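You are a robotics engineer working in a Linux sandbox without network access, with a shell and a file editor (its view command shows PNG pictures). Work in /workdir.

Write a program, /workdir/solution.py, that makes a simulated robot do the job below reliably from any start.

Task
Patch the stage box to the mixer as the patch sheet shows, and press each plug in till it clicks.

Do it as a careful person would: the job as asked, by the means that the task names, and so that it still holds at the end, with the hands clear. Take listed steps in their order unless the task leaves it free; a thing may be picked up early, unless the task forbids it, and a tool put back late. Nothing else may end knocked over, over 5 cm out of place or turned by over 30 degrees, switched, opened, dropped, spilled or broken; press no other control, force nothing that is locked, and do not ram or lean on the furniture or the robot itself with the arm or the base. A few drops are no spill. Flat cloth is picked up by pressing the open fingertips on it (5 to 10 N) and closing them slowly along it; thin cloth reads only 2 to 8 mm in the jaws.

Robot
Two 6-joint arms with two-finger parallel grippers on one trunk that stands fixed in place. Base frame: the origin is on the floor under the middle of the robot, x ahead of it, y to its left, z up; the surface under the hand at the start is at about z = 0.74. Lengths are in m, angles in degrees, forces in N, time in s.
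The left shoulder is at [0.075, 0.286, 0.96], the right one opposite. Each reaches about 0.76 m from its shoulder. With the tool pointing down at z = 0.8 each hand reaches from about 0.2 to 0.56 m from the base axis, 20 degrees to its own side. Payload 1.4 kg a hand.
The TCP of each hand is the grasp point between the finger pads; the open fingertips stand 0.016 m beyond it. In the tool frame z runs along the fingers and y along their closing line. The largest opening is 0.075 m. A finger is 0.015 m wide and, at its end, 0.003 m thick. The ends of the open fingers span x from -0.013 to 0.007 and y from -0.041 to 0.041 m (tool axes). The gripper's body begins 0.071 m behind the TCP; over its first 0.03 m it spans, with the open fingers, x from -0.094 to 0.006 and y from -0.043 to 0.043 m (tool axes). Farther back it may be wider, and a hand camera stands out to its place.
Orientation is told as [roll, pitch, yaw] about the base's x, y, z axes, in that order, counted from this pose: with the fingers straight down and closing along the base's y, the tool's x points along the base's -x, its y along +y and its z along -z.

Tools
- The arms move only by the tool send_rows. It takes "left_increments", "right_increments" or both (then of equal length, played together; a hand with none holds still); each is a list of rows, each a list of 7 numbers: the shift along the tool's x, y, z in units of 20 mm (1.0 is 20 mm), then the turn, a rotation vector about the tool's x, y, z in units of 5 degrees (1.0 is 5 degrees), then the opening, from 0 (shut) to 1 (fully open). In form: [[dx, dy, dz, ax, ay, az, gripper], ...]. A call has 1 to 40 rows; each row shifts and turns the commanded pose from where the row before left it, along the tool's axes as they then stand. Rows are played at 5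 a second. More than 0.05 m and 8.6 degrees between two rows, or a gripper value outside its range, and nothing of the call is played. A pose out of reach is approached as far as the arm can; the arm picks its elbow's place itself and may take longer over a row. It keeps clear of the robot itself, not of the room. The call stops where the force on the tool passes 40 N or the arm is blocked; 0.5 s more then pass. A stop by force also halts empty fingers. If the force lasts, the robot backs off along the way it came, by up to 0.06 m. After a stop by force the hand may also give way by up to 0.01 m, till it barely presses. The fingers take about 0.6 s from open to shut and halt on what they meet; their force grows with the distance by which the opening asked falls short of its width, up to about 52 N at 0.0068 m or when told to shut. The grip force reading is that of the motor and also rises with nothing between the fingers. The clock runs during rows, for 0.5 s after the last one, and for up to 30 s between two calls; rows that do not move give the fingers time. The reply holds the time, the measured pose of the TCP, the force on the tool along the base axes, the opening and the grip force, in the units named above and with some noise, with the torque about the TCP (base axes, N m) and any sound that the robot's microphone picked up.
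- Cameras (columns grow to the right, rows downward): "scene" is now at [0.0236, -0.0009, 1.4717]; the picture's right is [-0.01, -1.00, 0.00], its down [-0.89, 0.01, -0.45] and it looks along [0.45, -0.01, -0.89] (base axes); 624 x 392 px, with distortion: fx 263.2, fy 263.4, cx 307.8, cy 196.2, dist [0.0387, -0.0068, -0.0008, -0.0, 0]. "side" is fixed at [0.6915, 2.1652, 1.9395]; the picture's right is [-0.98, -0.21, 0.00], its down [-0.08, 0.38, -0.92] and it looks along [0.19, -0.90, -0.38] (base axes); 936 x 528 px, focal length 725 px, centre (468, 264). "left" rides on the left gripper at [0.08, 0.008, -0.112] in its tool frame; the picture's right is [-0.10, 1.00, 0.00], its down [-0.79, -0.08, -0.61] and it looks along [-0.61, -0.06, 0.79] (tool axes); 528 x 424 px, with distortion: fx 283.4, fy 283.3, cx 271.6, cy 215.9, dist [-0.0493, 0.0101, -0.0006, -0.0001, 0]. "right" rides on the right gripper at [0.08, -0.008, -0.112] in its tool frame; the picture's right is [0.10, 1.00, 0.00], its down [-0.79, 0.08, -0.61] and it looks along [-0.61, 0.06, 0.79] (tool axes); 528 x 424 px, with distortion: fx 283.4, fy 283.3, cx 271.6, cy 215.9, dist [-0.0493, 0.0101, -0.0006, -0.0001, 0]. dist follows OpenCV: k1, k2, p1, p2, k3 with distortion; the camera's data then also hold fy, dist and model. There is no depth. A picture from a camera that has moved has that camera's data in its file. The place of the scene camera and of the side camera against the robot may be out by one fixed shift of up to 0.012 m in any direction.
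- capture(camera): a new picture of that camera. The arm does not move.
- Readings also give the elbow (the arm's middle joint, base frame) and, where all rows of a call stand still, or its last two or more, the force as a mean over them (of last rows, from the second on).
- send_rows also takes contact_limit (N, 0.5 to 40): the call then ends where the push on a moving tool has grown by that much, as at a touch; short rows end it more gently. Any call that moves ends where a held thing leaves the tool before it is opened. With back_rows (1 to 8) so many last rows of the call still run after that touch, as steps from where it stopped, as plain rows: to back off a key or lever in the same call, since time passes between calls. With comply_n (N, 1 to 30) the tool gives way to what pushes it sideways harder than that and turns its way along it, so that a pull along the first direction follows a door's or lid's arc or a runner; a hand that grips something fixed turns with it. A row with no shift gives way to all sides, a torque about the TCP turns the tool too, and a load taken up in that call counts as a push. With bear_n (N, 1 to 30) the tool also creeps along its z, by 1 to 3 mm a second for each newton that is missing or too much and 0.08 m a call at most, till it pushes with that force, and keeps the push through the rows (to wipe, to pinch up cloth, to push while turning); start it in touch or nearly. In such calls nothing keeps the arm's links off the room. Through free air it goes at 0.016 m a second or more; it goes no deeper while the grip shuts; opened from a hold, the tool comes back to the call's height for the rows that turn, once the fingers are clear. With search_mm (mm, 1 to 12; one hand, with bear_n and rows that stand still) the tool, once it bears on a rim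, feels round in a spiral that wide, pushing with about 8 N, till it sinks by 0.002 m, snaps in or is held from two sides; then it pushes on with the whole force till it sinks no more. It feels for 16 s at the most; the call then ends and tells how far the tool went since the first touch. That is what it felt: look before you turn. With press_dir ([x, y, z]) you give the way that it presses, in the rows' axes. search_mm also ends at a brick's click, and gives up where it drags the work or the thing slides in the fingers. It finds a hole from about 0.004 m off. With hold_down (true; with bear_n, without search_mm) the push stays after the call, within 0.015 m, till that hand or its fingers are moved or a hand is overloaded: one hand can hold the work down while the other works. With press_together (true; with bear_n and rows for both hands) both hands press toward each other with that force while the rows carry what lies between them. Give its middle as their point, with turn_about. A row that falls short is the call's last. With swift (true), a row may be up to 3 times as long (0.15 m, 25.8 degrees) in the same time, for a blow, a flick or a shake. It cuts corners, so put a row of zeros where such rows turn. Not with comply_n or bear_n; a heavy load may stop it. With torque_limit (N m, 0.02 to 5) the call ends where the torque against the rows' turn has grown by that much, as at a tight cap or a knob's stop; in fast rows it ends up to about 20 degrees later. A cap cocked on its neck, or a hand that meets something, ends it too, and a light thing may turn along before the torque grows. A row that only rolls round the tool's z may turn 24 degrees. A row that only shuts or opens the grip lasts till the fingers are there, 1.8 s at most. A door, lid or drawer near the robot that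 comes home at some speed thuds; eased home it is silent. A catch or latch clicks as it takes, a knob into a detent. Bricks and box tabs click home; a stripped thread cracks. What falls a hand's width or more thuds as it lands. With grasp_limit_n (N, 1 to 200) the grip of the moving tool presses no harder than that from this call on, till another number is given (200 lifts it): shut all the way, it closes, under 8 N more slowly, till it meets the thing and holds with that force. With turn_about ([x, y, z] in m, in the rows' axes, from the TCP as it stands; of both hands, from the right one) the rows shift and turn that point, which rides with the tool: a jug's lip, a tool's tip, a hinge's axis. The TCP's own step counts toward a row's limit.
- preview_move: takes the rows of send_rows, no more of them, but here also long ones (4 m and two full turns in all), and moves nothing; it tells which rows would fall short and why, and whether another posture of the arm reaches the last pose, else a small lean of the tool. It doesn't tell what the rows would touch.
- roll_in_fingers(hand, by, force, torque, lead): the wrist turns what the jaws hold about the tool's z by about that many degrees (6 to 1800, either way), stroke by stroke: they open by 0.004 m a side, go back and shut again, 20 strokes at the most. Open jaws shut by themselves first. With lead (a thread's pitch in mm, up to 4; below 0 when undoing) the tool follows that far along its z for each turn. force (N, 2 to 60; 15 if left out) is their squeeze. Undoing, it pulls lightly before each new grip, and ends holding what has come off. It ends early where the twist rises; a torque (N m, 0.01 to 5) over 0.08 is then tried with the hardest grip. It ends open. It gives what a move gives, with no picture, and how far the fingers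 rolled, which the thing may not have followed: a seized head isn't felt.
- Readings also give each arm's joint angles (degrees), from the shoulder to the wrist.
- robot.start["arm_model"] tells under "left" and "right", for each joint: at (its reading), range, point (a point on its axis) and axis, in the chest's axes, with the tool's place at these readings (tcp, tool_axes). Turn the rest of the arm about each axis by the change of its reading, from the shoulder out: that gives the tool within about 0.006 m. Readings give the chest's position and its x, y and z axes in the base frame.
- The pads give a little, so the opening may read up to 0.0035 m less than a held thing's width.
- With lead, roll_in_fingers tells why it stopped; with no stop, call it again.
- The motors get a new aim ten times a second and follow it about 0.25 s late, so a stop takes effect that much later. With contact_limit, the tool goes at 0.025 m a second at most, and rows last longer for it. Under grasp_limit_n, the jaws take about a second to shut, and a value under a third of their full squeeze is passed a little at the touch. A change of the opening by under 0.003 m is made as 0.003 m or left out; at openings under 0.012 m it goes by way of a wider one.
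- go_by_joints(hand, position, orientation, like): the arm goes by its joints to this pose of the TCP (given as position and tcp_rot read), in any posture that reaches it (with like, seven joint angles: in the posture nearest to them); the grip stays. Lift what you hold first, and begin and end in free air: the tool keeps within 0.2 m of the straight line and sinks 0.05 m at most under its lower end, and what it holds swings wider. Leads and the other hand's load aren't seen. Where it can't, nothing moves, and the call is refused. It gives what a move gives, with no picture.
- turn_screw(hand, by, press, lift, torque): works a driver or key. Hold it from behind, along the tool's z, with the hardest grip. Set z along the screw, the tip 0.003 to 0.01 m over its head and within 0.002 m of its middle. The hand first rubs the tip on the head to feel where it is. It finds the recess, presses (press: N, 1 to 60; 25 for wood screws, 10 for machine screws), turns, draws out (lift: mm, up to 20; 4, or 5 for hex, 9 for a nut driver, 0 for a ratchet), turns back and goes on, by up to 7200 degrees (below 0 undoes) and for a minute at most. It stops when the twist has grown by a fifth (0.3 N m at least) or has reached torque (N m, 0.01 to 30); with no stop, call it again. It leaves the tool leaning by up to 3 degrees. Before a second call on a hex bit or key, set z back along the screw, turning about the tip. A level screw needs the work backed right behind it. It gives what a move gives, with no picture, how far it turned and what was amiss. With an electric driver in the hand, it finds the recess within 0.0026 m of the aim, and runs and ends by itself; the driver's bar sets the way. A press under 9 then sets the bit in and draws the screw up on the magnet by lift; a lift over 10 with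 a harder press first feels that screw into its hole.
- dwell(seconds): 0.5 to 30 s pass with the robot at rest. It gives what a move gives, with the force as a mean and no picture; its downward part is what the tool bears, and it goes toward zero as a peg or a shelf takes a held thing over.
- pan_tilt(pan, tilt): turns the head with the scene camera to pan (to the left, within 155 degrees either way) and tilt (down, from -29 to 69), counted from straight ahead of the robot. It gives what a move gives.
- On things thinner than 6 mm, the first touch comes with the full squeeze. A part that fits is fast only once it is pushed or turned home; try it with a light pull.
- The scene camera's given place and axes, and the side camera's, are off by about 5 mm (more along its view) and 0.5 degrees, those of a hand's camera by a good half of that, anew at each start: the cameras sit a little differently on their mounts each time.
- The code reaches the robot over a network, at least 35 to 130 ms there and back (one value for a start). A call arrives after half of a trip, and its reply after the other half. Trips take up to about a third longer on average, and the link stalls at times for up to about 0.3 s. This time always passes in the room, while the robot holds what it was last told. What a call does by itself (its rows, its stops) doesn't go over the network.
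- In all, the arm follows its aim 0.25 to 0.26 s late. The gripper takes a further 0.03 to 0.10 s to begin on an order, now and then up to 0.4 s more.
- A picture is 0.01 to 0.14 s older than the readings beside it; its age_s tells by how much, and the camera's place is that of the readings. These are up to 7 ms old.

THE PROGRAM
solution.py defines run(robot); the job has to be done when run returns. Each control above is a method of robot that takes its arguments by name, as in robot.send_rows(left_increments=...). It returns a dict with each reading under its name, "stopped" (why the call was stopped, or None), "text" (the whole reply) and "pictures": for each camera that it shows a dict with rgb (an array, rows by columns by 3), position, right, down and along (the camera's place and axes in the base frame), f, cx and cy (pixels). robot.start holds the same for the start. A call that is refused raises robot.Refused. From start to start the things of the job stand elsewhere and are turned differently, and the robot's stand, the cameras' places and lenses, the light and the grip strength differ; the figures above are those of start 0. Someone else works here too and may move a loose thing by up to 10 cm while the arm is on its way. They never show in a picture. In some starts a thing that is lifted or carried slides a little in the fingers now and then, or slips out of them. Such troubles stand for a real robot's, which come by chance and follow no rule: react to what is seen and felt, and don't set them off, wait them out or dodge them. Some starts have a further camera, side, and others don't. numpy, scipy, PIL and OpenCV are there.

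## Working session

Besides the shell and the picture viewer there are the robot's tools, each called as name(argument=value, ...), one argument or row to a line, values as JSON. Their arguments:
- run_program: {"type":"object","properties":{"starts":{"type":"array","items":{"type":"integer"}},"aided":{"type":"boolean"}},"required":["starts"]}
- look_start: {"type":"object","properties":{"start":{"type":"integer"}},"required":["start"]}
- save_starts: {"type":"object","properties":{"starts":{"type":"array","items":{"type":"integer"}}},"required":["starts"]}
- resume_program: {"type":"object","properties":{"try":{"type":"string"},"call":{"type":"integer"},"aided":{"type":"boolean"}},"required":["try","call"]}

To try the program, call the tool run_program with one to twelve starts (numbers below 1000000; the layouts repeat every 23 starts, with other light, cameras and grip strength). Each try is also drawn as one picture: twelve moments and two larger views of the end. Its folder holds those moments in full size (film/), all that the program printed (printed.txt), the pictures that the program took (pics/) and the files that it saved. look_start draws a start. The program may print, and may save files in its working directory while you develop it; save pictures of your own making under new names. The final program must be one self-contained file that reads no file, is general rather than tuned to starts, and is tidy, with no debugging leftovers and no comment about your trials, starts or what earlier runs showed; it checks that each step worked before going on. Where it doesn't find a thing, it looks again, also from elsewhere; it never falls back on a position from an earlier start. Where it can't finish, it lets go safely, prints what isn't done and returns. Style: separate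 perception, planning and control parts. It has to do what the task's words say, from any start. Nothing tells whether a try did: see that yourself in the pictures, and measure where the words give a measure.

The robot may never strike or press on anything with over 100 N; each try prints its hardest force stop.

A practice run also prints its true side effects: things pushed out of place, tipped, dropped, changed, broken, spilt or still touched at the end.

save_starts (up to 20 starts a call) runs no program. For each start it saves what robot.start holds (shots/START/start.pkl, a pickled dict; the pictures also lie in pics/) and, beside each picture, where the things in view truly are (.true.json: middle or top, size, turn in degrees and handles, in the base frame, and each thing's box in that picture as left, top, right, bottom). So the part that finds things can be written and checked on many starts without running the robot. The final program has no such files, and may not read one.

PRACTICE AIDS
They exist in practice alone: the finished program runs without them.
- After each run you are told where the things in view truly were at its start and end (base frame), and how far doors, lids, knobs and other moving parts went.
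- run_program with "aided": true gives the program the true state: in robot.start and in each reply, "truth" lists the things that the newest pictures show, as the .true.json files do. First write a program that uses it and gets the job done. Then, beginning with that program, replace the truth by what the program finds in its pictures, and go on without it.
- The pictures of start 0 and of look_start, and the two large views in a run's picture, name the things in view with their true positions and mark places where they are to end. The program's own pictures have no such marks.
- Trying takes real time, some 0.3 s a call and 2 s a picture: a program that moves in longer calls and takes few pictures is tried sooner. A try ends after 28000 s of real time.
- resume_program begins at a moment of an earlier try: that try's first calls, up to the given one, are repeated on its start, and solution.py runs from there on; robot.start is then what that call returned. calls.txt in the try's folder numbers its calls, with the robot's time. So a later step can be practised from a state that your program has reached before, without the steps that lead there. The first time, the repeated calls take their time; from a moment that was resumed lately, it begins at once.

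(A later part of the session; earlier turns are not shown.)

```bash
cd /workdir && ls && wc -l src/* && cat src/00_head.py src/10_geometry.py src/12_gripper.py src/20_picture.py
```

```text
build.py
dev
kin.py
lg.sh
lib.py
mont.py
pics
runs
shots
show.py
solution.py
src
start0
t1.py
t10.py
t11.py
t12.py
t13.py
t14.py
t15.py
t16.py
t17.py
t18.py
t19.py
t2.py
t20.py
t21.py
t22.py
t23.py
t24.py
t25.py
t26.py
t27.py
t28.py
t29.py
t3.py
t30.py
t31.py
t32.py
t33.py
t34.py
t35.py
t36.py
t4.py
t5.py
t6.py
t7.py
t8.py
t9.py
tab.py
v
    30 src/00_head.py
   137 src/10_geometry.py
    65 src/12_gripper.py
   238 src/20_picture.py
   115 src/30_panels.py
   256 src/35_plugs.py
    84 src/50_calibration.py
   186 src/60_space.py
   264 src/65_grasps.py
   128 src/70_control.py
   480 src/80_job.py
  1983 total
"""Patches the stage box to the mixer as the patch sheet shows.

The arms calibrate themselves on the two panels and the sheet is read. Each plug is then picked off the table,
passed from hand to hand until one hand holds its rear end the right way round, lined up over its socket by that
hand's camera and pressed home. Lengths are in metres and angles in radians, unless a name says otherwise.
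"""
from copy import copy
from functools import lru_cache

import cv2
import numpy as np
from scipy.spatial import ConvexHull
from scipy.spatial.transform import Rotation

HANDS = ("left", "right")
OTHER = {"left": "right", "right": "left"}
SIDE = {"left": 1, "right": -1}
MM = 0.001
DEG = np.pi / 180
X, Y, Z = np.eye(3)


class Trouble(Exception):
    """A step did not work out."""


class PanelMoved(Trouble):
    """A panel was not seen in its place."""


# ======================================================================================================================
# Geometry and kinematics
# ======================================================================================================================

def unit(v):
    return v / np.maximum(np.linalg.norm(v, axis=-1, keepdims=True), 1e-12)


def turn(vector):
    """Rotation matrices of rotation vectors."""
    vector = np.asarray(vector, float)
    return Rotation.from_rotvec(vector.reshape(-1, 3)).as_matrix().reshape(vector.shape[:-1] + (3, 3))


def turn_about(axis, angle):
    return turn(np.asarray(angle, float)[..., None] * axis)


def frame(rotation=np.eye(3), position=(0, 0, 0)):
    """Poses as 4 x 4 matrices."""
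    rotation, position = np.asarray(rotation, float), np.asarray(position, float)
    pose = np.zeros(np.broadcast_shapes(rotation.shape[:-2], position.shape[:-1]) + (4, 4))
    pose[..., :3, :3], pose[..., :3, 3], pose[..., 3, 3] = rotation, position, 1
    return pose


def shift(x=0.0, y=0.0, z=0.0):
    return frame(position=(x, y, z))


def inverse(pose):
    back = np.swapaxes(pose[..., :3, :3], -1, -2)
    return frame(back, -(back @ pose[..., :3, 3:])[..., 0])


def apply(pose, points):
    """Points (n x 3) or one point, carried by a pose or by each of many poses."""
    points = np.asarray(points, float)
    if points.ndim == 1:
        return pose[..., :3, :3] @ points + pose[..., :3, 3]
    return points @ np.swapaxes(pose[..., :3, :3], -1, -2) + pose[..., None, :3, 3]


def step_pose(step):
    """The pose of a shift and a rotation vector."""
    step = np.asarray(step, float)
    return frame(turn(step[..., 3:6]), step[..., :3])


def step_between(a, b):
    """Shift and rotation vector that lead from pose a to pose b, in a's axes."""
    d = inverse(a) @ b
    vector = Rotation.from_matrix(d[..., :3, :3].reshape(-1, 3, 3)).as_rotvec()
    return np.concatenate([d[..., :3, 3], vector.reshape(d.shape[:-2] + (3,))], -1)


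def separation(a, b):
    """Distance and angle between poses."""
    step = step_between(a, b)
    return np.linalg.norm(step[..., :3], axis=-1), np.linalg.norm(step[..., 3:], axis=-1)


def straight_path(a, b, count):
    """Poses evenly spaced from a (left out) to b."""
    share = np.arange(1, count + 1)[:, None] / count
    step = step_between(a, b)
    return a @ step_pose(share * step)


def facing(direction):
    """A rotation whose z axis is the given direction."""
    across = unit(np.cross(direction, X if abs(direction[0]) < 0.8 else Y))
    return np.c_[np.cross(across, direction), across, direction]


def tool_rotation(roll=0.0, pitch=0.0, yaw=0.0):
    """The tool's axes for an orientation as the robot tells it, in degrees."""
    return Rotation.from_euler("xyz", [roll, pitch, yaw], degrees=True).as_matrix() @ np.diag([-1.0, 1, -1])


JOINT_LOW = np.array([-148, -88, 2, -88, 2, -118]) * DEG
JOINT_HIGH = np.array([173, 118, 175, 88, 178, 118]) * DEG
SHOULDER_OUT, UPPER_ARM, FOREARM, ELBOW_RISE, WRIST_LINK = 0.02, 0.264, 0.245, 0.06, 0.074
TCP_FROM_WRIST = np.array([0.044, 0, 0.166])


def arm_base(hand):
    return np.array([0.06, 0.3 * SIDE[hand], 0.96])


def arm_links(hand, joints):
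    """Tool pose and the points shoulder, elbow, forearm's root, forearm's end and wrist, for joint angles (... x 6)."""
    side = SIDE[hand]
    q = np.moveaxis(np.asarray(joints, float), -1, 0)
    swing = turn_about(Z, -side * q[0])
    upper = swing @ turn_about(Y, q[1])
    fore = upper @ turn_about(Y, q[2] - np.pi / 2)
    link = fore @ turn_about(Y, q[3])
    rotation = link @ turn_about(Z, side * (q[4] - np.pi / 2)) @ turn_about(X, -side * q[5]) @ turn(Y * np.pi / 2)
    shoulder = arm_base(hand) + SHOULDER_OUT * swing[..., 0]
    elbow = shoulder + UPPER_ARM * upper[..., 2]
    root = elbow + ELBOW_RISE * fore[..., 2]
    end = root + FOREARM * fore[..., 0]
    wrist = end + WRIST_LINK * link[..., 0]
    return frame(rotation, wrist + rotation @ TCP_FROM_WRIST), np.stack([shoulder, elbow, root, end, wrist], -2)


def forward(hand, joints):
    return arm_links(hand, joints)[0]


def solve_joints(hand, pose):
    """Joint angles for tool poses, and the margin (as an angle) to the nearest joint limit or to the stretched arm."""
    side = SIDE[hand]
    wrist = pose[..., :3, 3] - pose[..., :3, :3] @ TCP_FROM_WRIST - arm_base(hand)
    swing = np.arctan2(wrist[..., 1], wrist[..., 0])
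    cos, sin = np.cos(swing)[..., None], np.sin(swing)[..., None]
    out = cos * pose[..., 0, :3] + sin * pose[..., 1, :3]
    across = cos * pose[..., 1, :3] - sin * pose[..., 0, :3]
    up = pose[..., 2, :3]
    dip = np.arctan2(-up[..., 2], out[..., 2])
    dip = np.where(dip < -2, dip + 2 * np.pi, dip)
    normal = np.sin(dip)[..., None] * out + np.cos(dip)[..., None] * up
    roll = np.arctan2(normal[..., 1], -normal[..., 0])
    reach = np.hypot(wrist[..., 0], wrist[..., 1]) - WRIST_LINK * np.cos(dip) - SHOULDER_OUT
    rise = wrist[..., 2] + WRIST_LINK * np.sin(dip)
    fore, span = np.hypot(FOREARM, ELBOW_RISE), np.maximum(np.hypot(reach, rise), 1e-6)
    inner = np.arccos(np.clip((UPPER_ARM ** 2 + fore ** 2 - span ** 2) / (2 * UPPER_ARM * fore), -1, 1))
    lift = np.arccos(np.clip((UPPER_ARM ** 2 + span ** 2 - fore ** 2) / (2 * UPPER_ARM * span), -1, 1))
    shoulder = np.pi / 2 - np.arctan2(rise, reach) - lift
    elbow = np.pi - inner + np.arctan2(ELBOW_RISE, FOREARM)
    joints = np.stack([-side * swing, shoulder, elbow, dip - shoulder - elbow + np.pi / 2,
                       np.pi / 2 + side * np.arcsin(np.clip(across[..., 2], -1, 1)), -side * roll], -1)
    margin = np.minimum(joints - JOINT_LOW, JOINT_HIGH - joints).min(-1)
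    return joints, np.minimum(margin, (UPPER_ARM + fore - span) * (0.5 * DEG / MM))


class Solid:
    """A convex solid: its bounding planes, and points on its edges."""

    def __init__(self, corners, spacing=0.02):
        corners = np.asarray(corners, float)
        hull = ConvexHull(corners)
        self.planes = np.unique(hull.equations.round(5), axis=0)
        touching = np.abs(corners @ self.planes[:, :3].T + self.planes[:, 3]) < 1e-4
        lines = [(a, b) for i, a in enumerate(corners) for j, b in enumerate(corners[:i])
                 if (touching[i] & touching[j]).sum() >= 2]
        self.points = np.vstack([corners] + [np.linspace(a, b, 2 + int(np.linalg.norm(b - a) / spacing))[1:-1]
                                             for a, b in lines])

    def gap(self, points):
        """A lower bound on the distance of points from the solid, negative inside."""
        return (points @ self.planes[:, :3].T + self.planes[:, 3]).max(-1)


def box_corners(x, y, z):
    return np.array([(a, b, c) for a in x for b in y for c in z], float)


FULL_OPENING = 75 * MM
FINGERTIP = 16 * MM
CAMERA_MOUNT = {"left": step_pose([0.08018, 0.00765, -0.11135, -0.49633, -0.54757, 1.60148]),
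                "right": step_pose([0.08079, -0.00806, -0.11138, -0.53319, -0.48375, 1.41534])}
FINGER_SECTIONS = [((-4, 7), (0, 2.5), (16,)), ((-29, 7), (0.5, 7.5), (-12,)), ((-61, 7), (2, 22), (-47,)),
                   ((-86, 7), (3, 24), (-66,))]


@lru_cache(maxsize=None)
def gripper_solids(hand, millimetres):
    """Fingers, body and camera of a gripper in its tool frame, for an opening in whole millimetres."""
    sections = [box_corners(*section) + millimetres / 2 * Y for section in FINGER_SECTIONS]
    parts = [np.vstack(part) * (1, side, 1) for side in (-1, 1) for part in (sections[:2], sections[1:])]
    parts += [box_corners((-94, 7), (-50, 50), (-86, -64)), box_corners((-80, -8), (-36, 36), (-160, -86))]
    solids = [Solid(part * MM, 0.012 if k in (0, 2) else 0.02) for k, part in enumerate(parts)]
    camera = apply(CAMERA_MOUNT[hand], box_corners((-14, 14), (-14, 14), (-26, 2)) * MM)
    stalk = box_corners((-10, 80), (-5, 5), (-128, -116)) * MM + 8 * MM * SIDE[hand] * Y
    return solids + [Solid(stalk), Solid(camera)]


def gripper_gap(hand, opening, points):
    """How far points, given in the tool frame, are from the gripper."""
    return np.min([solid.gap(points) for solid in gripper_solids(hand, round(opening / MM))], 0)


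@lru_cache(maxsize=None)
def gripper_planes(hand, millimetres):
    """The planes of a gripper's solids in one array; those with fewer planes repeat some."""
    solids = gripper_solids(hand, millimetres)
    return np.array([np.resize(solid.planes, (max(len(solid.planes) for solid in solids), 4)) for solid in solids])


def gripper_hides(hand, opening, eye, points, margin):
    """Whether the gripper, grown by a margin, lies between the eye and each point; all in the tool frame."""
    planes = gripper_planes(hand, round(opening / MM))
    start = planes[..., :3] @ eye + planes[..., 3] - margin
    apart = start.max(1) > 14 * MM
    rate = planes[apart, :, :3] @ (points - eye).T
    crossing = -start[apart, :, None] / np.where(np.abs(rate) < 1e-9, 1e-9, rate)
    enter = np.maximum(np.where(rate < 0, crossing, 0).max(1), 0)
    return (enter < np.minimum(np.where(rate >= 0, crossing, 1).min(1), 1)).any(0)


# ======================================================================================================================
# Perception: pictures and edge fitting
# ======================================================================================================================

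GRAY = np.ones(3) / 3
HUES = {"red": (-20, 12), "orange": (12, 35), "yellow": (35, 75), "green": (85, 165), "blue": (195, 250)}
COLOUR_MIXES = {"red": (1.2, -0.8, -0.4), "orange": (1.1, -0.2, -0.9), "yellow": (0.6, 0.6, -1.2),
                "green": (-1, 2, -1), "blue": (-1.1, -0.5, 1.6)}


class Picture:
    """One camera picture. `pose` is the camera's, and `grippers` lists hand, tool pose and opening of each hand."""

    def __init__(self, data):
        self.rgb = np.asarray(data["rgb"])[..., :3]
        self.height, self.width = self.rgb.shape[:2]
        self.focal = np.array([data["f"], data.get("fy", data["f"])], float)
        self.centre = np.array([data["cx"], data["cy"]], float)
        self.distortion = np.array(data.get("dist", np.zeros(5)), float)
        u, _, v = np.linalg.svd(np.c_[data["right"], data["down"], data["along"]])
        self.pose = frame(u @ v, data["position"])
        self.grippers = []
        light = (self.rgb.astype(np.float32) / 255) ** 2.2
        self.light = cv2.GaussianBlur(light / self._white(light), (0, 0), 0.6)
        self.tones = np.minimum(self.light, 1.2) ** 0.45
        self._shades = {}

    @staticmethod
    def _white(light):
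        """The colour of white. Most of any view is grey or white, so the median hue of what is not burnt out tells it."""
        pixels = light[::4, ::4].reshape(-1, 3)
        top = pixels.max(1)
        usable = pixels[(top > 0.02) & (top < 0.93)]
        if len(usable) < 50:
            return np.ones(3, np.float32)
        cast = np.median(usable / usable.mean(1, keepdims=True), 0)
        return (cast * max(np.percentile(top / cast.max(), 90), 0.2)).astype(np.float32)

    def shade(self, colour):
        """An image of how far each pixel has a lead's colour, with its brightest and its darkest channel."""
        if colour not in self._shades:
            hue, saturation, value = cv2.split(cv2.cvtColor(self.tones, cv2.COLOR_RGB2HSV))
            low, high = HUES[colour]
            inside = ((hue - low) % 360 < high - low) * np.clip((saturation - 0.28) / 0.2, 0, 1)
            self._shades[colour] = np.dstack([inside * np.clip((value - 0.1) / 0.08, 0, 1), value, self.tones.min(2)])
        return self._shades[colour]

    def shows(self, points, margin=1.0 * MM):
        """Which points are in view and not behind a gripper."""
        seen = self.inside(self.project(points), 3)
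        for hand, tool, opening in self.grippers:
            back = inverse(tool)
            seen &= ~gripper_hides(hand, opening, apply(back, self.pose[:3, 3]), apply(back, points), margin)
        return seen

    def project(self, points):
        """Pixels of points of the base frame; far outside the picture for those not in front of the lens."""
        local = (points - self.pose[:3, 3]) @ self.pose[:3, :3]
        depth = np.maximum(local[..., 2], 1e-6)
        x, y = np.clip(local[..., 0] / depth, -2, 2), np.clip(local[..., 1] / depth, -2, 2)
        k1, k2, p1, p2, k3 = self.distortion
        r2 = x * x + y * y
        gain = 1 + r2 * (k1 + r2 * (k2 + r2 * k3))
        pixels = np.stack([x * gain + 2 * p1 * x * y + p2 * (r2 + 2 * x * x),
                           y * gain + p1 * (r2 + 2 * y * y) + 2 * p2 * x * y], -1) * self.focal + self.centre
        return np.where(((local[..., 2] > 0.01) & (r2 < 2.5))[..., None], pixels, -1000.0)

    def rays(self, pixels):
        """Unit directions in the base frame through pixels (n x 2)."""
        matrix = np.array([[self.focal[0], 0, self.centre[0]], [0, self.focal[1], self.centre[1]], [0, 0, 1]])
        flat = cv2.undistortPoints(np.asarray(pixels, float).reshape(-1, 1, 2), matrix, self.distortion)[:, 0]
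        return unit(np.c_[flat, np.ones(len(flat))]) @ self.pose[:3, :3].T

    def on_level(self, pixels, height):
        """Where the rays through pixels meet a level plane."""
        rays, eye = self.rays(pixels), self.pose[:3, 3]
        return eye + rays * ((height - eye[2]) / np.minimum(rays[:, 2], -1e-3))[:, None]

    def inside(self, pixels, margin=1):
        return ((pixels[..., 0] >= margin) & (pixels[..., 0] <= self.width - 1 - margin)
                & (pixels[..., 1] >= margin) & (pixels[..., 1] <= self.height - 1 - margin))

    def sample(self, pixels, image=None, method=cv2.INTER_LINEAR):
        image = self.light if image is None else image
        flat = pixels.reshape(-1, 2).astype(np.float32)
        width = min(len(flat), 4096)
        padded = np.resize(flat, (-(-len(flat) // width), width, 2))
        values = cv2.remap(image, padded, None, method).reshape((-1,) + image.shape[2:])
        return values[:len(flat)].reshape(pixels.shape[:-1] + image.shape[2:])

    def flatten(self, pose, x_range, y_range, pitch, image=None):
        """The plane z = 0 of a pose as an image, x upward and y to the left, and the mask of what is in view."""
        x = np.arange(x_range[1], x_range[0], -pitch) - pitch / 2
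        y = np.arange(y_range[1], y_range[0], -pitch) - pitch / 2
        pixels = self.project(pose[:3, 3] + x[:, None, None] * pose[:3, 0] + y[None, :, None] * pose[:3, 1])
        return self.sample(pixels, image), self.inside(pixels)


class Edges:
    """Points on the edges of a model: their tangent, the way to the brighter side, the colour mix in which that side
    is brighter, a weight, and whether either side may be the brighter one."""

    def __init__(self):
        self.parts = []

    def add(self, points, tangent, brighter, mix=GRAY, weight=1.0, either=False):
        points = np.atleast_2d(points)
        columns = [np.broadcast_to(np.asarray(c, float), points.shape) for c in (points, tangent, brighter, mix)]
        self.parts.append(np.hstack(columns + [np.broadcast_to([weight, either], (len(points), 2))]))

    def add_line(self, a, b, spacing, brighter, **more):
        a, b = np.asarray(a, float), np.asarray(b, float)
        count = max(1, round(np.linalg.norm(b - a) / spacing))
        self.add(a + ((np.arange(count) + 0.5) / count)[:, None] * (b - a), unit(b - a), brighter, **more)

    def add_rectangle(self, middle, along, across, spacing, bright=True, **more):
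        """A rectangle of half sides `along` and `across`, brighter or darker than its surroundings."""
        for out, side in ((along, across), (-along, across), (across, along), (-across, along)):
            short = side - 1.0 * MM * unit(side)
            self.add_line(middle + out - short, middle + out + short, spacing, unit(out) * (-1 if bright else 1), **more)

    def add_circle(self, middle, radius, count, bright=True, **more):
        out = ring(np.arange(count) * 2 * np.pi / count)
        self.add(middle + radius * out, np.cross(Z, out), -out if bright else out, **more)

    def table(self):
        return np.vstack(self.parts)


def ring(angles):
    return np.stack([np.cos(angles), np.sin(angles), np.zeros_like(angles)], -1)


def find_edges(picture, pose, edges, reach):
    """Looks for each model edge along its normal in the picture.

    Returns the normals, how far along them (in pixels) the edges were found, and weights (0: not found).
    """
    points = apply(pose, edges[:, :3])
    pixels = picture.project(points)
    tangent = unit(picture.project(points + 1e-4 * edges[:, 3:6] @ pose[:3, :3].T) - pixels)
    normal = np.c_[tangent[:, 1], -tangent[:, 0]]
    brighter = picture.project(points + 1e-4 * edges[:, 6:9] @ pose[:3, :3].T) - pixels
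    normal *= np.where((brighter * normal).sum(1) < 0, -1, 1)[:, None]
    offsets = np.arange(-reach - 1.5, reach + 1.51, 0.5)
    line = pixels[:, None] + offsets[:, None] * normal[:, None]
    light = sum(picture.sample(line + k * tangent[:, None], method=cv2.INTER_CUBIC) for k in (-0.7, 0.7)) / 2
    profile = (light * edges[:, None, 9:12]).sum(-1)
    slope, offsets = profile[:, 2:] - profile[:, :-2], offsets[1:-1]
    slope = np.where(edges[:, 13:14] > 0, np.abs(slope), slope)
    contrast = slope / np.sqrt(np.maximum(light.max(-1)[:, 1:-1], 0) + 0.02)
    peak = (slope[:, 1:-1] >= slope[:, :-2]) & (slope[:, 1:-1] > slope[:, 2:])
    merit = peak * np.minimum(contrast[:, 1:-1], 0.25) * np.exp(-(offsets[1:-1] / reach) ** 2)
    rows, best = np.arange(len(edges)), merit.argmax(1) + 1
    before, at, after = (slope[rows, best + k] for k in (-1, 0, 1))
    found = offsets[best] + 0.25 * (before - after) / np.minimum(before - 2 * at + after, -1e-9)
    weight = np.clip((contrast[rows, best] - 0.02) / 0.08, 0, 1) * (merit.max(1) > 0)
    return normal, found, weight * edges[:, 12] * picture.inside(pixels, reach + 2)


class Fit:
    """A fitted pose, its information matrix (for a shift and a turn in its own axes), and how many of the model's
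    edges in view were found."""

    def __init__(self, pose, information, count, expected):
        self.pose, self.information, self.count, self.expected = pose, information, count, expected
        self.share = count / max(expected, 1)
        self.merit = count - 0.6 * (expected - count)

    def covariance(self):
        return np.linalg.inv(self.information + np.diag([1.0] * 3 + [0.1] * 3))


def fit_pose(picture, model, pose, stiffness, reaches, prior=None):
    """Fits the pose of a model to its edges in a picture.

    `model(pose)` gives the edges to look for. The pose is drawn toward `prior` (else toward where it starts) with the
    information matrix `stiffness`. Bright areas spread a little in a picture, which is fitted too.
    """
    prior = pose if prior is None else prior
    usual_spread = spread = 0.1
    for reach in reaches:
        edges = model(pose)
        if len(edges) < 12:
            return Fit(pose, np.zeros((6, 6)), 0.0, 0.0)
        normal, found, weight = find_edges(picture, pose, edges, reach)
        target = picture.project(apply(pose, edges[:, :3])) + found[:, None] * normal
        signed = 1.0 * (edges[:, 13] == 0)
        for _ in range(3):
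            points = apply(pose, edges[:, :3])
            pixels = picture.project(points + 1e-5 * np.r_[np.zeros((1, 3)), pose[:3, :3].T][:, None])
            error = ((pixels[0] - target) * normal).sum(1) - spread * signed
            slope = ((pixels[1:] - pixels[0]) * normal).sum(2).T / 1e-5
            jacobian = np.c_[slope, np.cross(edges[:, :3], slope), -signed]
            trust = weight / (1 + (error / (0.15 + 0.15 * reach)) ** 2) / 0.4 ** 2
            data = jacobian.T @ (jacobian * trust[:, None]) + np.diag([0] * 6 + [0.15 ** -2])
            pull = jacobian.T @ (error * trust) + np.r_[stiffness @ step_between(prior, pose),
                                                        (spread - usual_spread) * 0.15 ** -2]
            step = -np.linalg.solve(data + np.pad(stiffness, (0, 1)), pull)
            pose, spread = pose @ step_pose(step[:6]), spread + step[6]
    matched = edges[(weight > 0.2 * edges[:, 12]) & (np.abs(error) < 0.9), 12].sum()
    return Fit(pose, data[:6, :6] - np.outer(data[6, :6], data[6, :6]) / data[6, 6], matched, edges[:, 12].sum())


def springs(shifts, turns, about=np.eye(4)):
    """Information matrix of a pose known to within these shifts and turns along the axes of `about`, a frame given in
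    the pose's own frame."""
    back = about[:3, :3].T
    carry = np.zeros((6, 6))
    carry[:3, :3] = carry[3:, 3:] = back
    carry[:3, 3:] = back @ np.cross(np.eye(3), about[:3, 3]).T
    spreads = np.r_[np.broadcast_to(shifts, 3), np.broadcast_to(turns, 3)]
    return carry.T @ np.diag(spreads ** -2.0) @ carry


def finger_edges():
    """The outline of the fully open fingers as the hand's own camera sees it."""
    edges = Edges()
    for side in (-1, 1):
        end, tip, kink, shoulder, back, root = (np.array([
            (7, 1, 14.5), (7, 2.5, 16), (7, 7.5, -12.3), (7, 21.8, -46.5), (-18.6, 0, -1), (-45, 1.8, -30.4)
        ]) * MM + FULL_OPENING / 2 * Y) * (1, side, 1)
        edges.add(end, Y, Z, weight=3)
        for a, b, outward in ((tip, kink, 1), (kink, shoulder, 1), (back, root, -1)):
            edges.add_line(a + 0.1 * (b - a), b - 0.1 * (b - a), 3 * MM, outward * side * Y)
    return edges.table()


def fit_mount(hand, pictures):
    """Fits the camera's pose on its gripper to the open fingers, in the mean of some pictures."""
    mean = copy(pictures[0])
    mean.light, mean.pose = np.mean([picture.light for picture in pictures], 0), CAMERA_MOUNT[hand]
    edges, stiffness = finger_edges(), springs(5 * MM, 0.25 * DEG, mean.pose)
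    starts = mean.pose @ frame(position=box_corners(*[(-4 * MM, 4 * MM)] * 3)) @ inverse(mean.pose)
    return max((fit_pose(mean, lambda _: edges, start, stiffness, (12, 8, 5, 3, 2, 2), np.eye(4)) for start in starts),
               key=lambda fit: fit.count)
```

```bash
cd /workdir && cat src/30_panels.py src/35_plugs.py
```

```text
# ======================================================================================================================
# Perception: the mixer and the stage box
# ======================================================================================================================
# A panel's frame lies in its top, in the middle of its row of sockets: z up, the white marks toward -x.

PANELS = ("mixer", "stage box")
SOCKET_NAMES = {"mixer": "123456", "stage box": "ABCDEF"}
SOCKET_PITCH = 44 * MM
SOCKET_Y = (2.5 - np.arange(6)) * SOCKET_PITCH
PANEL_HEIGHT, PANEL_HALF_WIDTH, FLANGE_HEIGHT = 52 * MM, 142 * MM, 0.9 * MM
PANEL_X = {"mixer": (-155 * MM, 25 * MM), "stage box": (-58 * MM, 25 * MM)}
NOMINAL_TABLE = 0.74


def panel_edges(name):
    edges = Edges()
    for y in SOCKET_Y:
        edges.add_rectangle(np.array([-12.85 * MM, y, 1.6 * MM]), 2.25 * MM * X, 2.5 * MM * Y, 1.5 * MM)
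        if name == "mixer":
            edges.add_rectangle(np.array([-29.8 * MM, y, 0]), 8.5 * MM * X, 15 * MM * Y, 3 * MM)
            edges.add_circle(np.array([-51.8 * MM, y, 9.2 * MM]), 5.1 * MM, 10, mix=(1, -0.5, -0.5), weight=0.7)
            edges.add_circle(np.array([-76.8 * MM, y, 9.2 * MM]), 5.1 * MM, 10, mix=(-1, 0, 1), weight=0.7)
        else:
            for side in (-1, 1):
                corner = np.array([0, y + side * 13.6 * MM, FLANGE_HEIGHT])
                edges.add_line(corner - 13 * MM * X, corner + 13 * MM * X, 4 * MM, side * Y, mix=(-2, 0, 2), weight=0.7)
    if name == "stage box":
        edges.add_rectangle(np.array([-36.8 * MM, 0, 0]), 17 * MM * X, 138 * MM * Y, 4 * MM, mix=(0.7, 0.3, 0))
        edges.add_line((25 * MM, -0.135, 0), (25 * MM, 0.135, 0), 8 * MM, X, mix=(1, 0, 0), weight=0.3)
    return edges.table()


PANEL_EDGES = {name: panel_edges(name) for name in PANELS}


def panel_sketch(name, pitch):
    """A rough drawing of the far part of a panel's top, from x = 22 mm toward the robot."""
    scale = 4
    sketch = np.zeros((scale * (112 if name == "mixer" else 80), scale * 284, 3), np.float32)
    sketch[:] = (0.27, 0.27, 0.29) if name == "mixer" else (0.2, 0.35, 0.65)

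    def patch(x, y, length, width, colour):
        corners = [(round(scale * (142 - y + k * width / 2)), round(scale * (22 - x + k * length / 2))) for k in (-1, 1)]
        cv2.rectangle(sketch, *corners, colour, -1)

    if name == "stage box":
        patch(-37, 0, 34, 276, (0.9,) * 3)
    for y in SOCKET_Y / MM:
        patch(0, y, 31, 27, (0.2,) * 3)
        patch(0, y, 16, 16, (0.05,) * 3)
        patch(-13, y, 5, 5, (0.9,) * 3)
        if name == "mixer":
            patch(-30, y, 17, 30, (0.9,) * 3)
            patch(-30, y, 11, 8, (0.55,) * 3)
        else:
            patch(-31, y, 13, 10, (0.6,) * 3)
            patch(-47, y, 7, 22, (0.7,) * 3)
    return cv2.resize(sketch, None, fx=MM / scale / pitch, fy=MM / scale / pitch, interpolation=cv2.INTER_AREA)


def panel_candidates(picture, name, height, count=4):
    """Poses at which a panel's sketch matches the picture best."""
    pitch, x_range, y_range = 2.5 * MM, (-0.3, 0.27), (-0.45, 0.45)

    def detail(image):
        both = np.dstack([image.min(2), image[..., 2] - image[..., 0]])
        return both - cv2.GaussianBlur(both, (0, 0), 5)

    sketch = detail(panel_sketch(name, pitch))
    found = []
    for yaw in np.arange(-16, 17, 4) * DEG:
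        for rise in (-0.012, 0, 0.012):
            plane = frame(turn(yaw * Z), (0.45, -0.05, height + rise))
            flat, seen = picture.flatten(plane, x_range, y_range, pitch, picture.tones)
            seen = cv2.erode(seen.astype(np.uint8), np.ones((7, 7), np.uint8))
            match = cv2.matchTemplate(detail(flat) * seen[..., None], sketch, cv2.TM_CCORR)
            for _ in range(2):
                _, value, _, (column, row) = cv2.minMaxLoc(match)
                cv2.circle(match, (column, row), 8, 0, -1)
                found.append((value, plane @ shift(x_range[1] - row * pitch - 22 * MM,
                                                   y_range[1] - column * pitch - PANEL_HALF_WIDTH)))
    best = []
    for _, pose in sorted(found, key=lambda item: -item[0]):
        if all(np.linalg.norm(pose[:2, 3] - other[:2, 3]) > 0.02 for other in best):
            best.append(pose)
    return best[:count]


def fit_panel(picture, name, pose, shift_spread, turn_spread):
    """Fits a panel near a pose that is known to within the given spreads."""
    edges = PANEL_EDGES[name]
    reaches = (9, 6, 4, 3, 2, 2) if shift_spread > 3 * MM else (5, 3, 2, 2)
    return fit_pose(picture, lambda at: edges[picture.shows(apply(at, edges[:, :3]), 2 * MM)], pose,
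                    springs(shift_spread, turn_spread), reaches)


def find_panel(picture, name, height):
    """Finds a panel anywhere in a picture, or None where it cannot be told from one that is a socket farther along."""
    def best(poses, spread):
        return max((fit_panel(picture, name, pose, spread, 4 * DEG) for pose in poses), key=lambda fit: fit.merit)

    fit = best(panel_candidates(picture, name, height), 0.02)
    for _ in range(3):
        rival = best([fit.pose @ shift(y=k * SOCKET_PITCH) for k in (-2, -1, 1, 2)], 3 * MM)
        if rival.merit < fit.merit - 8:
            return fit if fit.share > 0.6 and fit.count > 80 else None
        fit = max(fit, rival, key=lambda fit: fit.merit)
    return None


def socket_pose(panel, index):
    """The pose of a plug that is home in a socket."""
    return panel @ shift(0, SOCKET_Y[index], FLANGE_HEIGHT)


# ======================================================================================================================
# Perception: the plugs
# ======================================================================================================================
# A plug's frame lies on its axis where the nose meets the body: z toward the cord, the white stripe toward -x.

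KINDS = ("female", "male")
PANEL_OF = {"female": "stage box", "male": "mixer"}
NOSE_LENGTH, NOSE_RADIUS = {"female": 11 * MM, "male": 13.9 * MM}, {"female": 8.9 * MM, "male": 7.9 * MM}
PLUG_RADIUS, BAND_RADIUS, BOOT_RADII = 9.9 * MM, 10.15 * MM, (9.6 * MM, 4.4 * MM)
BAND, TAIL = (22.85 * MM, 40.65 * MM), 57.2 * MM
STRIPE, STRIPE_HALF_WIDTH, STRIPE_RADIUS = (3.2 * MM, 37.8 * MM), 1.7 * MM, 10.05 * MM
AT_BAND = shift(z=np.mean(BAND))
SILVER = 0.4


def plug_edges(picture, pose, colour, kind, with_stripe, with_nose=True):
    """The edges of a plug that the picture should show."""
    eye = apply(inverse(pose), picture.pose[:3, 3])
    bearing, distance = np.arctan2(eye[1], eye[0]), max(np.hypot(*eye[:2]), 0.02)
    edges, mix, silver = Edges(), COLOUR_MIXES[colour], kind == "male"
    tip = -NOSE_LENGTH[kind]

    def outline(ends, radii, count, sign, **more):
        taper = (radii[0] - radii[1]) / (ends[1] - ends[0])
        cosine = (radii[0] - taper * (eye[2] - ends[0])) / distance
        for out in ring(bearing + np.arccos(cosine) * np.array([-1, 1])) if abs(cosine) < 0.6 else ():
            if not (with_stripe and out[0] < -0.85 and radii[1] >= PLUG_RADIUS):
                a, b = (radius * out + z * Z for radius, z in zip(radii, ends))
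                edges.add(a + np.linspace(0.15, 0.85, count)[:, None] * (b - a), unit(b - a), sign * out, **more)

    def arc(z, radius, angles, way, **more):
        edges.add(radius * ring(angles) + z * Z, np.cross(Z, ring(angles)), way * Z, **more)

    plain = dict(either=True, weight=0.3 if silver else 0.6)
    outline((tip, 0), [NOSE_RADIUS[kind]] * 2, 4, 1, **plain)
    outline((0, BAND[0]), [PLUG_RADIUS] * 2, 8, 1, **plain)
    outline(BAND, [BAND_RADIUS] * 2, 7, -1, mix=mix)
    outline((BAND[1], TAIL), BOOT_RADII, 4, 1, weight=0.6)
    near = bearing + np.linspace(-1.1, 1.1, 11)
    bare = near[np.cos(near) > -0.85] if with_stripe else near
    arc(BAND[0], BAND_RADIUS, bare, 1, mix=mix)
    arc(BAND[1], BAND_RADIUS - 0.7 * MM, bare, -1, mix=mix)
    arc(tip, NOSE_RADIUS[kind] - 0.5 * MM, near + np.pi * (eye[2] < tip), -1, **plain)
    if silver and eye[2] < tip - 0.5 * distance:
        arc(tip, NOSE_RADIUS[kind] - 0.5 * MM, near, -1, **plain)
    if abs(eye[2] - TAIL) < 0.35 * distance:
        arc(TAIL, BOOT_RADII[1], bearing + np.array([-0.25, 0, 0.25]), 1, mix=mix, weight=0.6)
    frontal = np.clip(-2.5 * np.cos(bearing) - 0.5, 0, 1)
    for z, way in zip(STRIPE, (1, -1)) if with_stripe and frontal else ():
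        edges.add(z * Z - STRIPE_RADIUS * X, Y, way * Z, mix=np.eye(3)[np.argmin(mix)], weight=4 * frontal)
        edges.add(np.linspace(STRIPE[0] + 2 * MM, STRIPE[1] - 2 * MM, 15)[:, None] * Z - STRIPE_RADIUS * X
                  + way * STRIPE_HALF_WIDTH * Y, Z, -way * Y, weight=frontal)
    table = edges.table()
    return table[picture.shows(apply(pose, table[:, :3])) & (with_nose | (table[:, 2] > 0))]


class Likeness:
    """How much a picture looks like a plug of some colour at each of many poses. It is sampled on a grid that is laid
    round the plug's near side, so the plug's roll does not matter."""

    ALONG = np.array([-9, -4, 6, 11, 16, 20, 25.5, 28.5, 31.5, 34.5, 37, 44.5, 48.5, 52.5, 61, 66]) * MM
    ACROSS = np.r_[-13, np.arange(-9, 9.1, 1.2), 13] * MM
    NOSE, BODY, BAND, BOOT, CORD = slice(0, 2), slice(2, 6), slice(6, 11), slice(11, 14), slice(14, 16)

    def __init__(self, picture, poses, colour, unhidden=False):
        axis, origin = poses[:, :3, 2], poses[:, :3, 3]
        sight = picture.pose[:3, 3] - origin
        side = unit(np.cross(axis, sight))
        near = np.cross(side, axis)
        radius = np.interp(self.ALONG, (-2 * MM, 0, BAND[1], TAIL, 0.06), (8 * MM, 0.01, 0.01, 4 * MM, 2 * MM))
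        bulge = np.sqrt(np.maximum(radius[:, None] ** 2 - self.ACROSS ** 2, 0))
        grid = np.stack(np.broadcast_arrays(self.ALONG[:, None], self.ACROSS, bulge), -1)
        points = origin[:, None] + grid.reshape(-1, 3) @ np.stack([axis, side, near], 1)
        self.shown = np.ones(bulge.shape, bool) if unhidden else picture.shows(points[0]).reshape(bulge.shape)
        values = picture.sample(picture.project(points), picture.shade(colour)).reshape((-1,) + bulge.shape + (3,))
        coloured, bright, pale = np.moveaxis(values, -1, 0)
        inner, core, outer = np.abs(self.ACROSS) < 8 * MM, np.abs(self.ACROSS) < 3.5 * MM, np.abs(self.ACROSS) > 0.012

        level = np.maximum(self._mean(bright, self.BAND, inner, 0.5), 0.12)
        ridge = (pale[:, :, 3:-3] - 0.5 * (pale[:, :, 1:-5] + pale[:, :, 5:-1])) / level[:, None, None]
        weights = self.shown[:, 3:-3] * np.array([0] * 2 + [1] * 4 + [1.5] * 5 + [0] * 5)[:, None]
        stripe = ((np.minimum(ridge, 0.6) * weights).sum(1) / np.maximum(weights.sum(0), 5)).max(1)

        front = np.where((self.shown & inner)[:6], bright[:, :6], np.nan).reshape(len(poses), -1)
        shown = np.isfinite(front[0]).sum()
        self.front = np.sort(front)[:, int(0.4 * shown)] / np.sqrt(level) * (1 if shown >= 20 else np.nan)
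        self.band = self._mean(coloured, self.BAND, inner)
        self.score = (np.minimum(self.band, 0.5) * 2 + self.band - self._mean(coloured, self.BAND, outer)
                      - 2 * self._mean(coloured, self.BODY, inner) - 2 * self._mean(coloured, self.BOOT, core)
                      + np.clip(1.4 - 2 * self._mean(bright, self.BOOT, core, 0.4 * level) / level, -1, 0.7)
                      + 0.7 * np.minimum(self._mean(coloured, self.CORD, core, 0.3) * 2, 1) + 1.5 * stripe)

    def _mean(self, values, rows, columns, otherwise=0.0):
        shown = self.shown[rows] & columns
        return values[:, rows][:, shown].mean(1) if shown.sum() >= 3 else np.zeros(len(values)) + otherwise


def refine_likeness(picture, colour, prior, stiffness, rounds=4, count=300):
    """Searches round a pose, as far as its information matrix allows, for the best likeness to a plug."""
    random = np.random.default_rng(0)
    root = np.linalg.cholesky(np.linalg.inv(stiffness))
    centre, shape = np.zeros(6), 1.3 * np.eye(6)
    for _ in range(rounds):
        draws = np.vstack([centre, centre + random.normal(size=(count, 6)) @ shape.T])
        steps = draws @ root.T
        pivoted = np.c_[steps[:, :3] + np.cross(steps[:, 3:], AT_BAND[:3, 3]), steps[:, 3:] * (1, 1, 0)]
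        poses = prior @ AT_BAND @ step_pose(pivoted) @ inverse(AT_BAND)
        score = Likeness(picture, poses, colour).score - 0.02 * (draws ** 2).sum(1)
        best = np.argsort(-score)[:count // 15]
        centre, shape = draws[best[0]], np.linalg.cholesky(0.7 * np.cov(draws[best].T) + 0.05 * shape @ shape.T)
    return poses[best]


def find_stripe(picture, pose, colour):
    """Goes round the near side of a plug's band for a gap in its colour; a glint, unlike the stripe, leaves the colour
    in the light. Returns the pose rolled to have its stripe there, and how clear the gap is, from 0 to 1."""
    eye = apply(inverse(pose), picture.pose[:3, 3])
    angles = np.arctan2(eye[1], eye[0]) + np.arange(-72, 73, 3) * DEG
    points = apply(pose, (BAND_RADIUS * ring(angles) + np.linspace(25, 36, 6)[:, None, None] * MM * Z).reshape(-1, 3))
    shown = picture.shows(points, 0.5 * MM).reshape(6, -1, 1)
    light = (picture.sample(picture.project(points)).reshape(6, -1, 3) * shown).sum(0) / np.maximum(shown.sum(0), 1)
    mix, shown = np.array(COLOUR_MIXES[colour]), shown.sum((0, 2)) >= 2
    amount, apart = light @ mix / mix.clip(0).sum(), (angles - angles[:, None]) / DEG
    gap, *flanks = (shown & (np.abs(apart - middle) < width) for middle, width in ((0, 10), (-27, 8), (27, 8)))
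    clearness = 1.0 * (gap.sum(1) >= 6)
    for values in (amount, amount / (light.max(1) + 0.004)):
        inside, *beside = (part @ values / np.maximum(part.sum(1), 1) for part in [gap] + flanks)
        beside = np.sort(np.where([flank.sum(1) >= 3 for flank in flanks], beside, np.max(beside, 0)), 0)
        clearness = np.minimum(clearness, 1 - np.clip(inside / np.maximum(beside.mean(0), 1e-4), 0, 1))
    clearness *= (beside[1] > 0.25) * np.clip(beside[0] / np.maximum(beside[1], 0.01) + 0.6, 0, 1)
    best = np.convolve(clearness, np.ones(3), "same").argmax()
    return pose @ frame(turn((angles[best] - np.pi) * Z)), clearness[best]


class PlugFit(Fit):
    """A plug's fit, with whether its stripe shows, its likeness score, and how bright its front is."""

    def __init__(self, fit, likeness, with_stripe):
        self.__dict__.update(fit.__dict__, with_stripe=with_stripe)
        self.score, self.band, self.front = likeness.score[0], likeness.band[0], likeness.front[0]

    def kind(self):
        return None if np.isnan(self.front) else KINDS[int(self.front > SILVER)]

    def good(self):
        """Whether the fit bears out a plug that was expected there."""
        return self.count > 15 and (self.share > 0.62 and self.score > 2.0 or self.share > 0.75 and self.band > 0.3
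                                    or self.share > 0.83 and self.count > 35)

    def convincing(self):
        """Whether the fit shows a plug where none was expected."""
        return self.share > 0.72 and self.count > 36 and self.score > 2.8


def fit_plug(picture, colour, kind, prior, stiffness, with_nose=True, least_score=-np.inf):
    """Fits a plug near a pose with the given information matrix. Its kind may be None, for not known."""
    starts = refine_likeness(picture, colour, prior, stiffness)
    likeness = Likeness(picture, starts[:1], colour)
    if likeness.score[0] < least_score:
        return PlugFit(Fit(prior, np.zeros((6, 6)), 0.0, 0.0), likeness, False)
    kind = kind or KINDS[int(likeness.front[0] > SILVER)]

    def attempt(pose, with_stripe, reaches):
        roll = step_between(prior, pose)[5]
        anchor = prior @ frame(turn(roll * Z)) if roll ** 2 * stiffness[5, 5] > 4 else prior
        fit = fit_pose(picture, lambda at: plug_edges(picture, at, colour, kind, with_stripe, with_nose), pose,
                       stiffness, reaches, anchor)
        step = step_between(anchor, fit.pose)
        return fit.merit - 0.3 * step @ stiffness @ step, fit, with_stripe

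    def attempts(poses, reaches):
        for pose in poses:
            rolled, clearness = find_stripe(picture, pose, colour)
            striped = [attempt(rolled, True, reaches)] if clearness > 0.4 else []
            yield from striped
            if clearness < 0.75 or striped[0][1].share < 0.8:
                yield attempt(unrolled(pose, prior), False, reaches)

    def best(options):
        return max(options, key=lambda option: option[0])

    chosen = best(attempts([starts[0], starts[4], prior], (6, 4, 3, 2, 2)))
    if chosen[1].share < 0.9:
        sight = unit(apply(chosen[1].pose, AT_BAND[:3, 3]) - picture.pose[:3, 3])
        chosen = best([chosen, *attempts(frame(position=np.outer((-10, -5, 5, 10), sight * MM)) @ chosen[1].pose, (4, 3, 2, 2))])
    _, fit, with_stripe = chosen
    rolled, clearness = find_stripe(picture, fit.pose, colour)
    if clearness < 0.3 if with_stripe else clearness > 0.55:
        _, fit, with_stripe = attempt(unrolled(fit.pose, prior) if with_stripe else rolled, not with_stripe, (3, 2, 2))
    return PlugFit(fit, Likeness(picture, fit.pose[None], colour), with_stripe)


def unrolled(pose, like):
    """A plug's pose, rolled about its axis to be as near as may be to another."""
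    turned = pose[:3, :3].T @ like[:3, :3]
    return pose @ frame(turn(np.arctan2(turned[1, 0] - turned[0, 1], turned[0, 0] + turned[1, 1]) * Z))


def lying_poses(point, headings, slopes=0.0):
    """Poses of a plug with its band at a point and its stripe upward; the cord leaves toward each heading."""
    return frame(turn_about(Z, headings) @ turn_about(Y, np.pi / 2 - np.asarray(slopes)), point) @ inverse(AT_BAND)


def band_spots(picture, colour, height, count=40):
    """Pixels at which a patch of the colour is about as large as a plug's band would be at that height."""
    mask = picture.shade(colour)[..., 0]
    rows, columns = np.mgrid[0:picture.height:8, 0:picture.width:8]
    points = picture.on_level(np.c_[columns.ravel(), rows.ravel()], height)
    sizes = picture.focal[0] * 2 * PLUG_RADIUS / ((points - picture.pose[:3, 3]) @ picture.pose[:3, 2])
    sizes = cv2.resize(sizes.reshape(rows.shape).astype(np.float32), mask.shape[::-1])
    merit = np.zeros_like(mask)
    for size in 13 * 1.4 ** np.arange(5):
        patch = cv2.GaussianBlur(mask, (0, 0), 0.3 * size) - cv2.GaussianBlur(mask, (0, 0), 0.9 * size)
        merit = np.where(np.abs(np.log(np.maximum(sizes, 1) / size)) < 0.18, patch, merit)
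    spots = []
    while len(spots) < count:
        _, value, _, spot = cv2.minMaxLoc(merit)
        if value < 0.11:
            break
        cv2.circle(merit, spot, round(0.8 * float(sizes[spot[::-1]])), 0, -1)
        spots.append(spot)
    return spots


def guess_pose(picture, colour, spot, height, slopes):
    """The best likeness to a plug whose band shows at a pixel and is at about that height, and its pose."""
    headings, slopes, offsets = (a.ravel() for a in np.meshgrid(np.arange(0, 360, 15) * DEG, slopes, (-4 * MM, 0, 4 * MM)))
    poses = lying_poses(picture.on_level([spot], height + 6 * MM)[0], headings, slopes)
    side = unit(np.cross(poses[:, :3, 2], -picture.rays([spot])[0]))
    poses[:, :3, 3] += offsets[:, None] * side - 7 * MM * np.cross(side, poses[:, :3, 2])
    scores = Likeness(picture, poses, colour, unhidden=True).score
    return scores.max(), poses[scores.argmax()]


def find_plugs(picture, colour, table, worth_trying=lambda spot: True):
    """The fits of all plugs of a colour that lie, lean or hang in a picture."""
    guesses = [(guess_pose(picture, colour, spot, table + PLUG_RADIUS, [0]),
                guess_pose(picture, colour, spot, table + 0.05, np.array([-30, 0, 40]) * DEG))
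               for spot in band_spots(picture, colour, table + 0.025) if worth_trying(spot)]
    found = []
    for (flat_score, flat), (score, raised) in sorted(guesses, key=lambda guess: -max(guess[0][0], guess[1][0]))[:12]:
        band = apply(flat, AT_BAND[:3, 3])
        if max(flat_score, score) < 1.7 or any(np.linalg.norm(band - apply(fit.pose, AT_BAND[:3, 3])) < 0.012 for fit in found):
            continue
        lying = springs((2.5 * MM, 4 * MM, 4 * MM), (10 * DEG, 4 * DEG, 1.0), AT_BAND)
        fit = fit_plug(picture, colour, None, flat, lying, least_score=2.7)
        if fit.share < 0.85 or not fit.convincing():
            sight = frame(raised[:3, :3].T @ facing(unit(band - picture.pose[:3, 3])), AT_BAND[:3, 3])
            other = fit_plug(picture, colour, None, raised, springs((5 * MM, 5 * MM, 0.025), 22 * DEG, sight), least_score=2.9)
            if other.convincing() and (other.merit > fit.merit + 12 or not fit.convincing()):
                fit = other
        if fit.convincing() and all(np.linalg.norm(fit.pose[:3, 3] - known.pose[:3, 3]) > 0.015 for known in found):
            found.append(fit)
    return found
```

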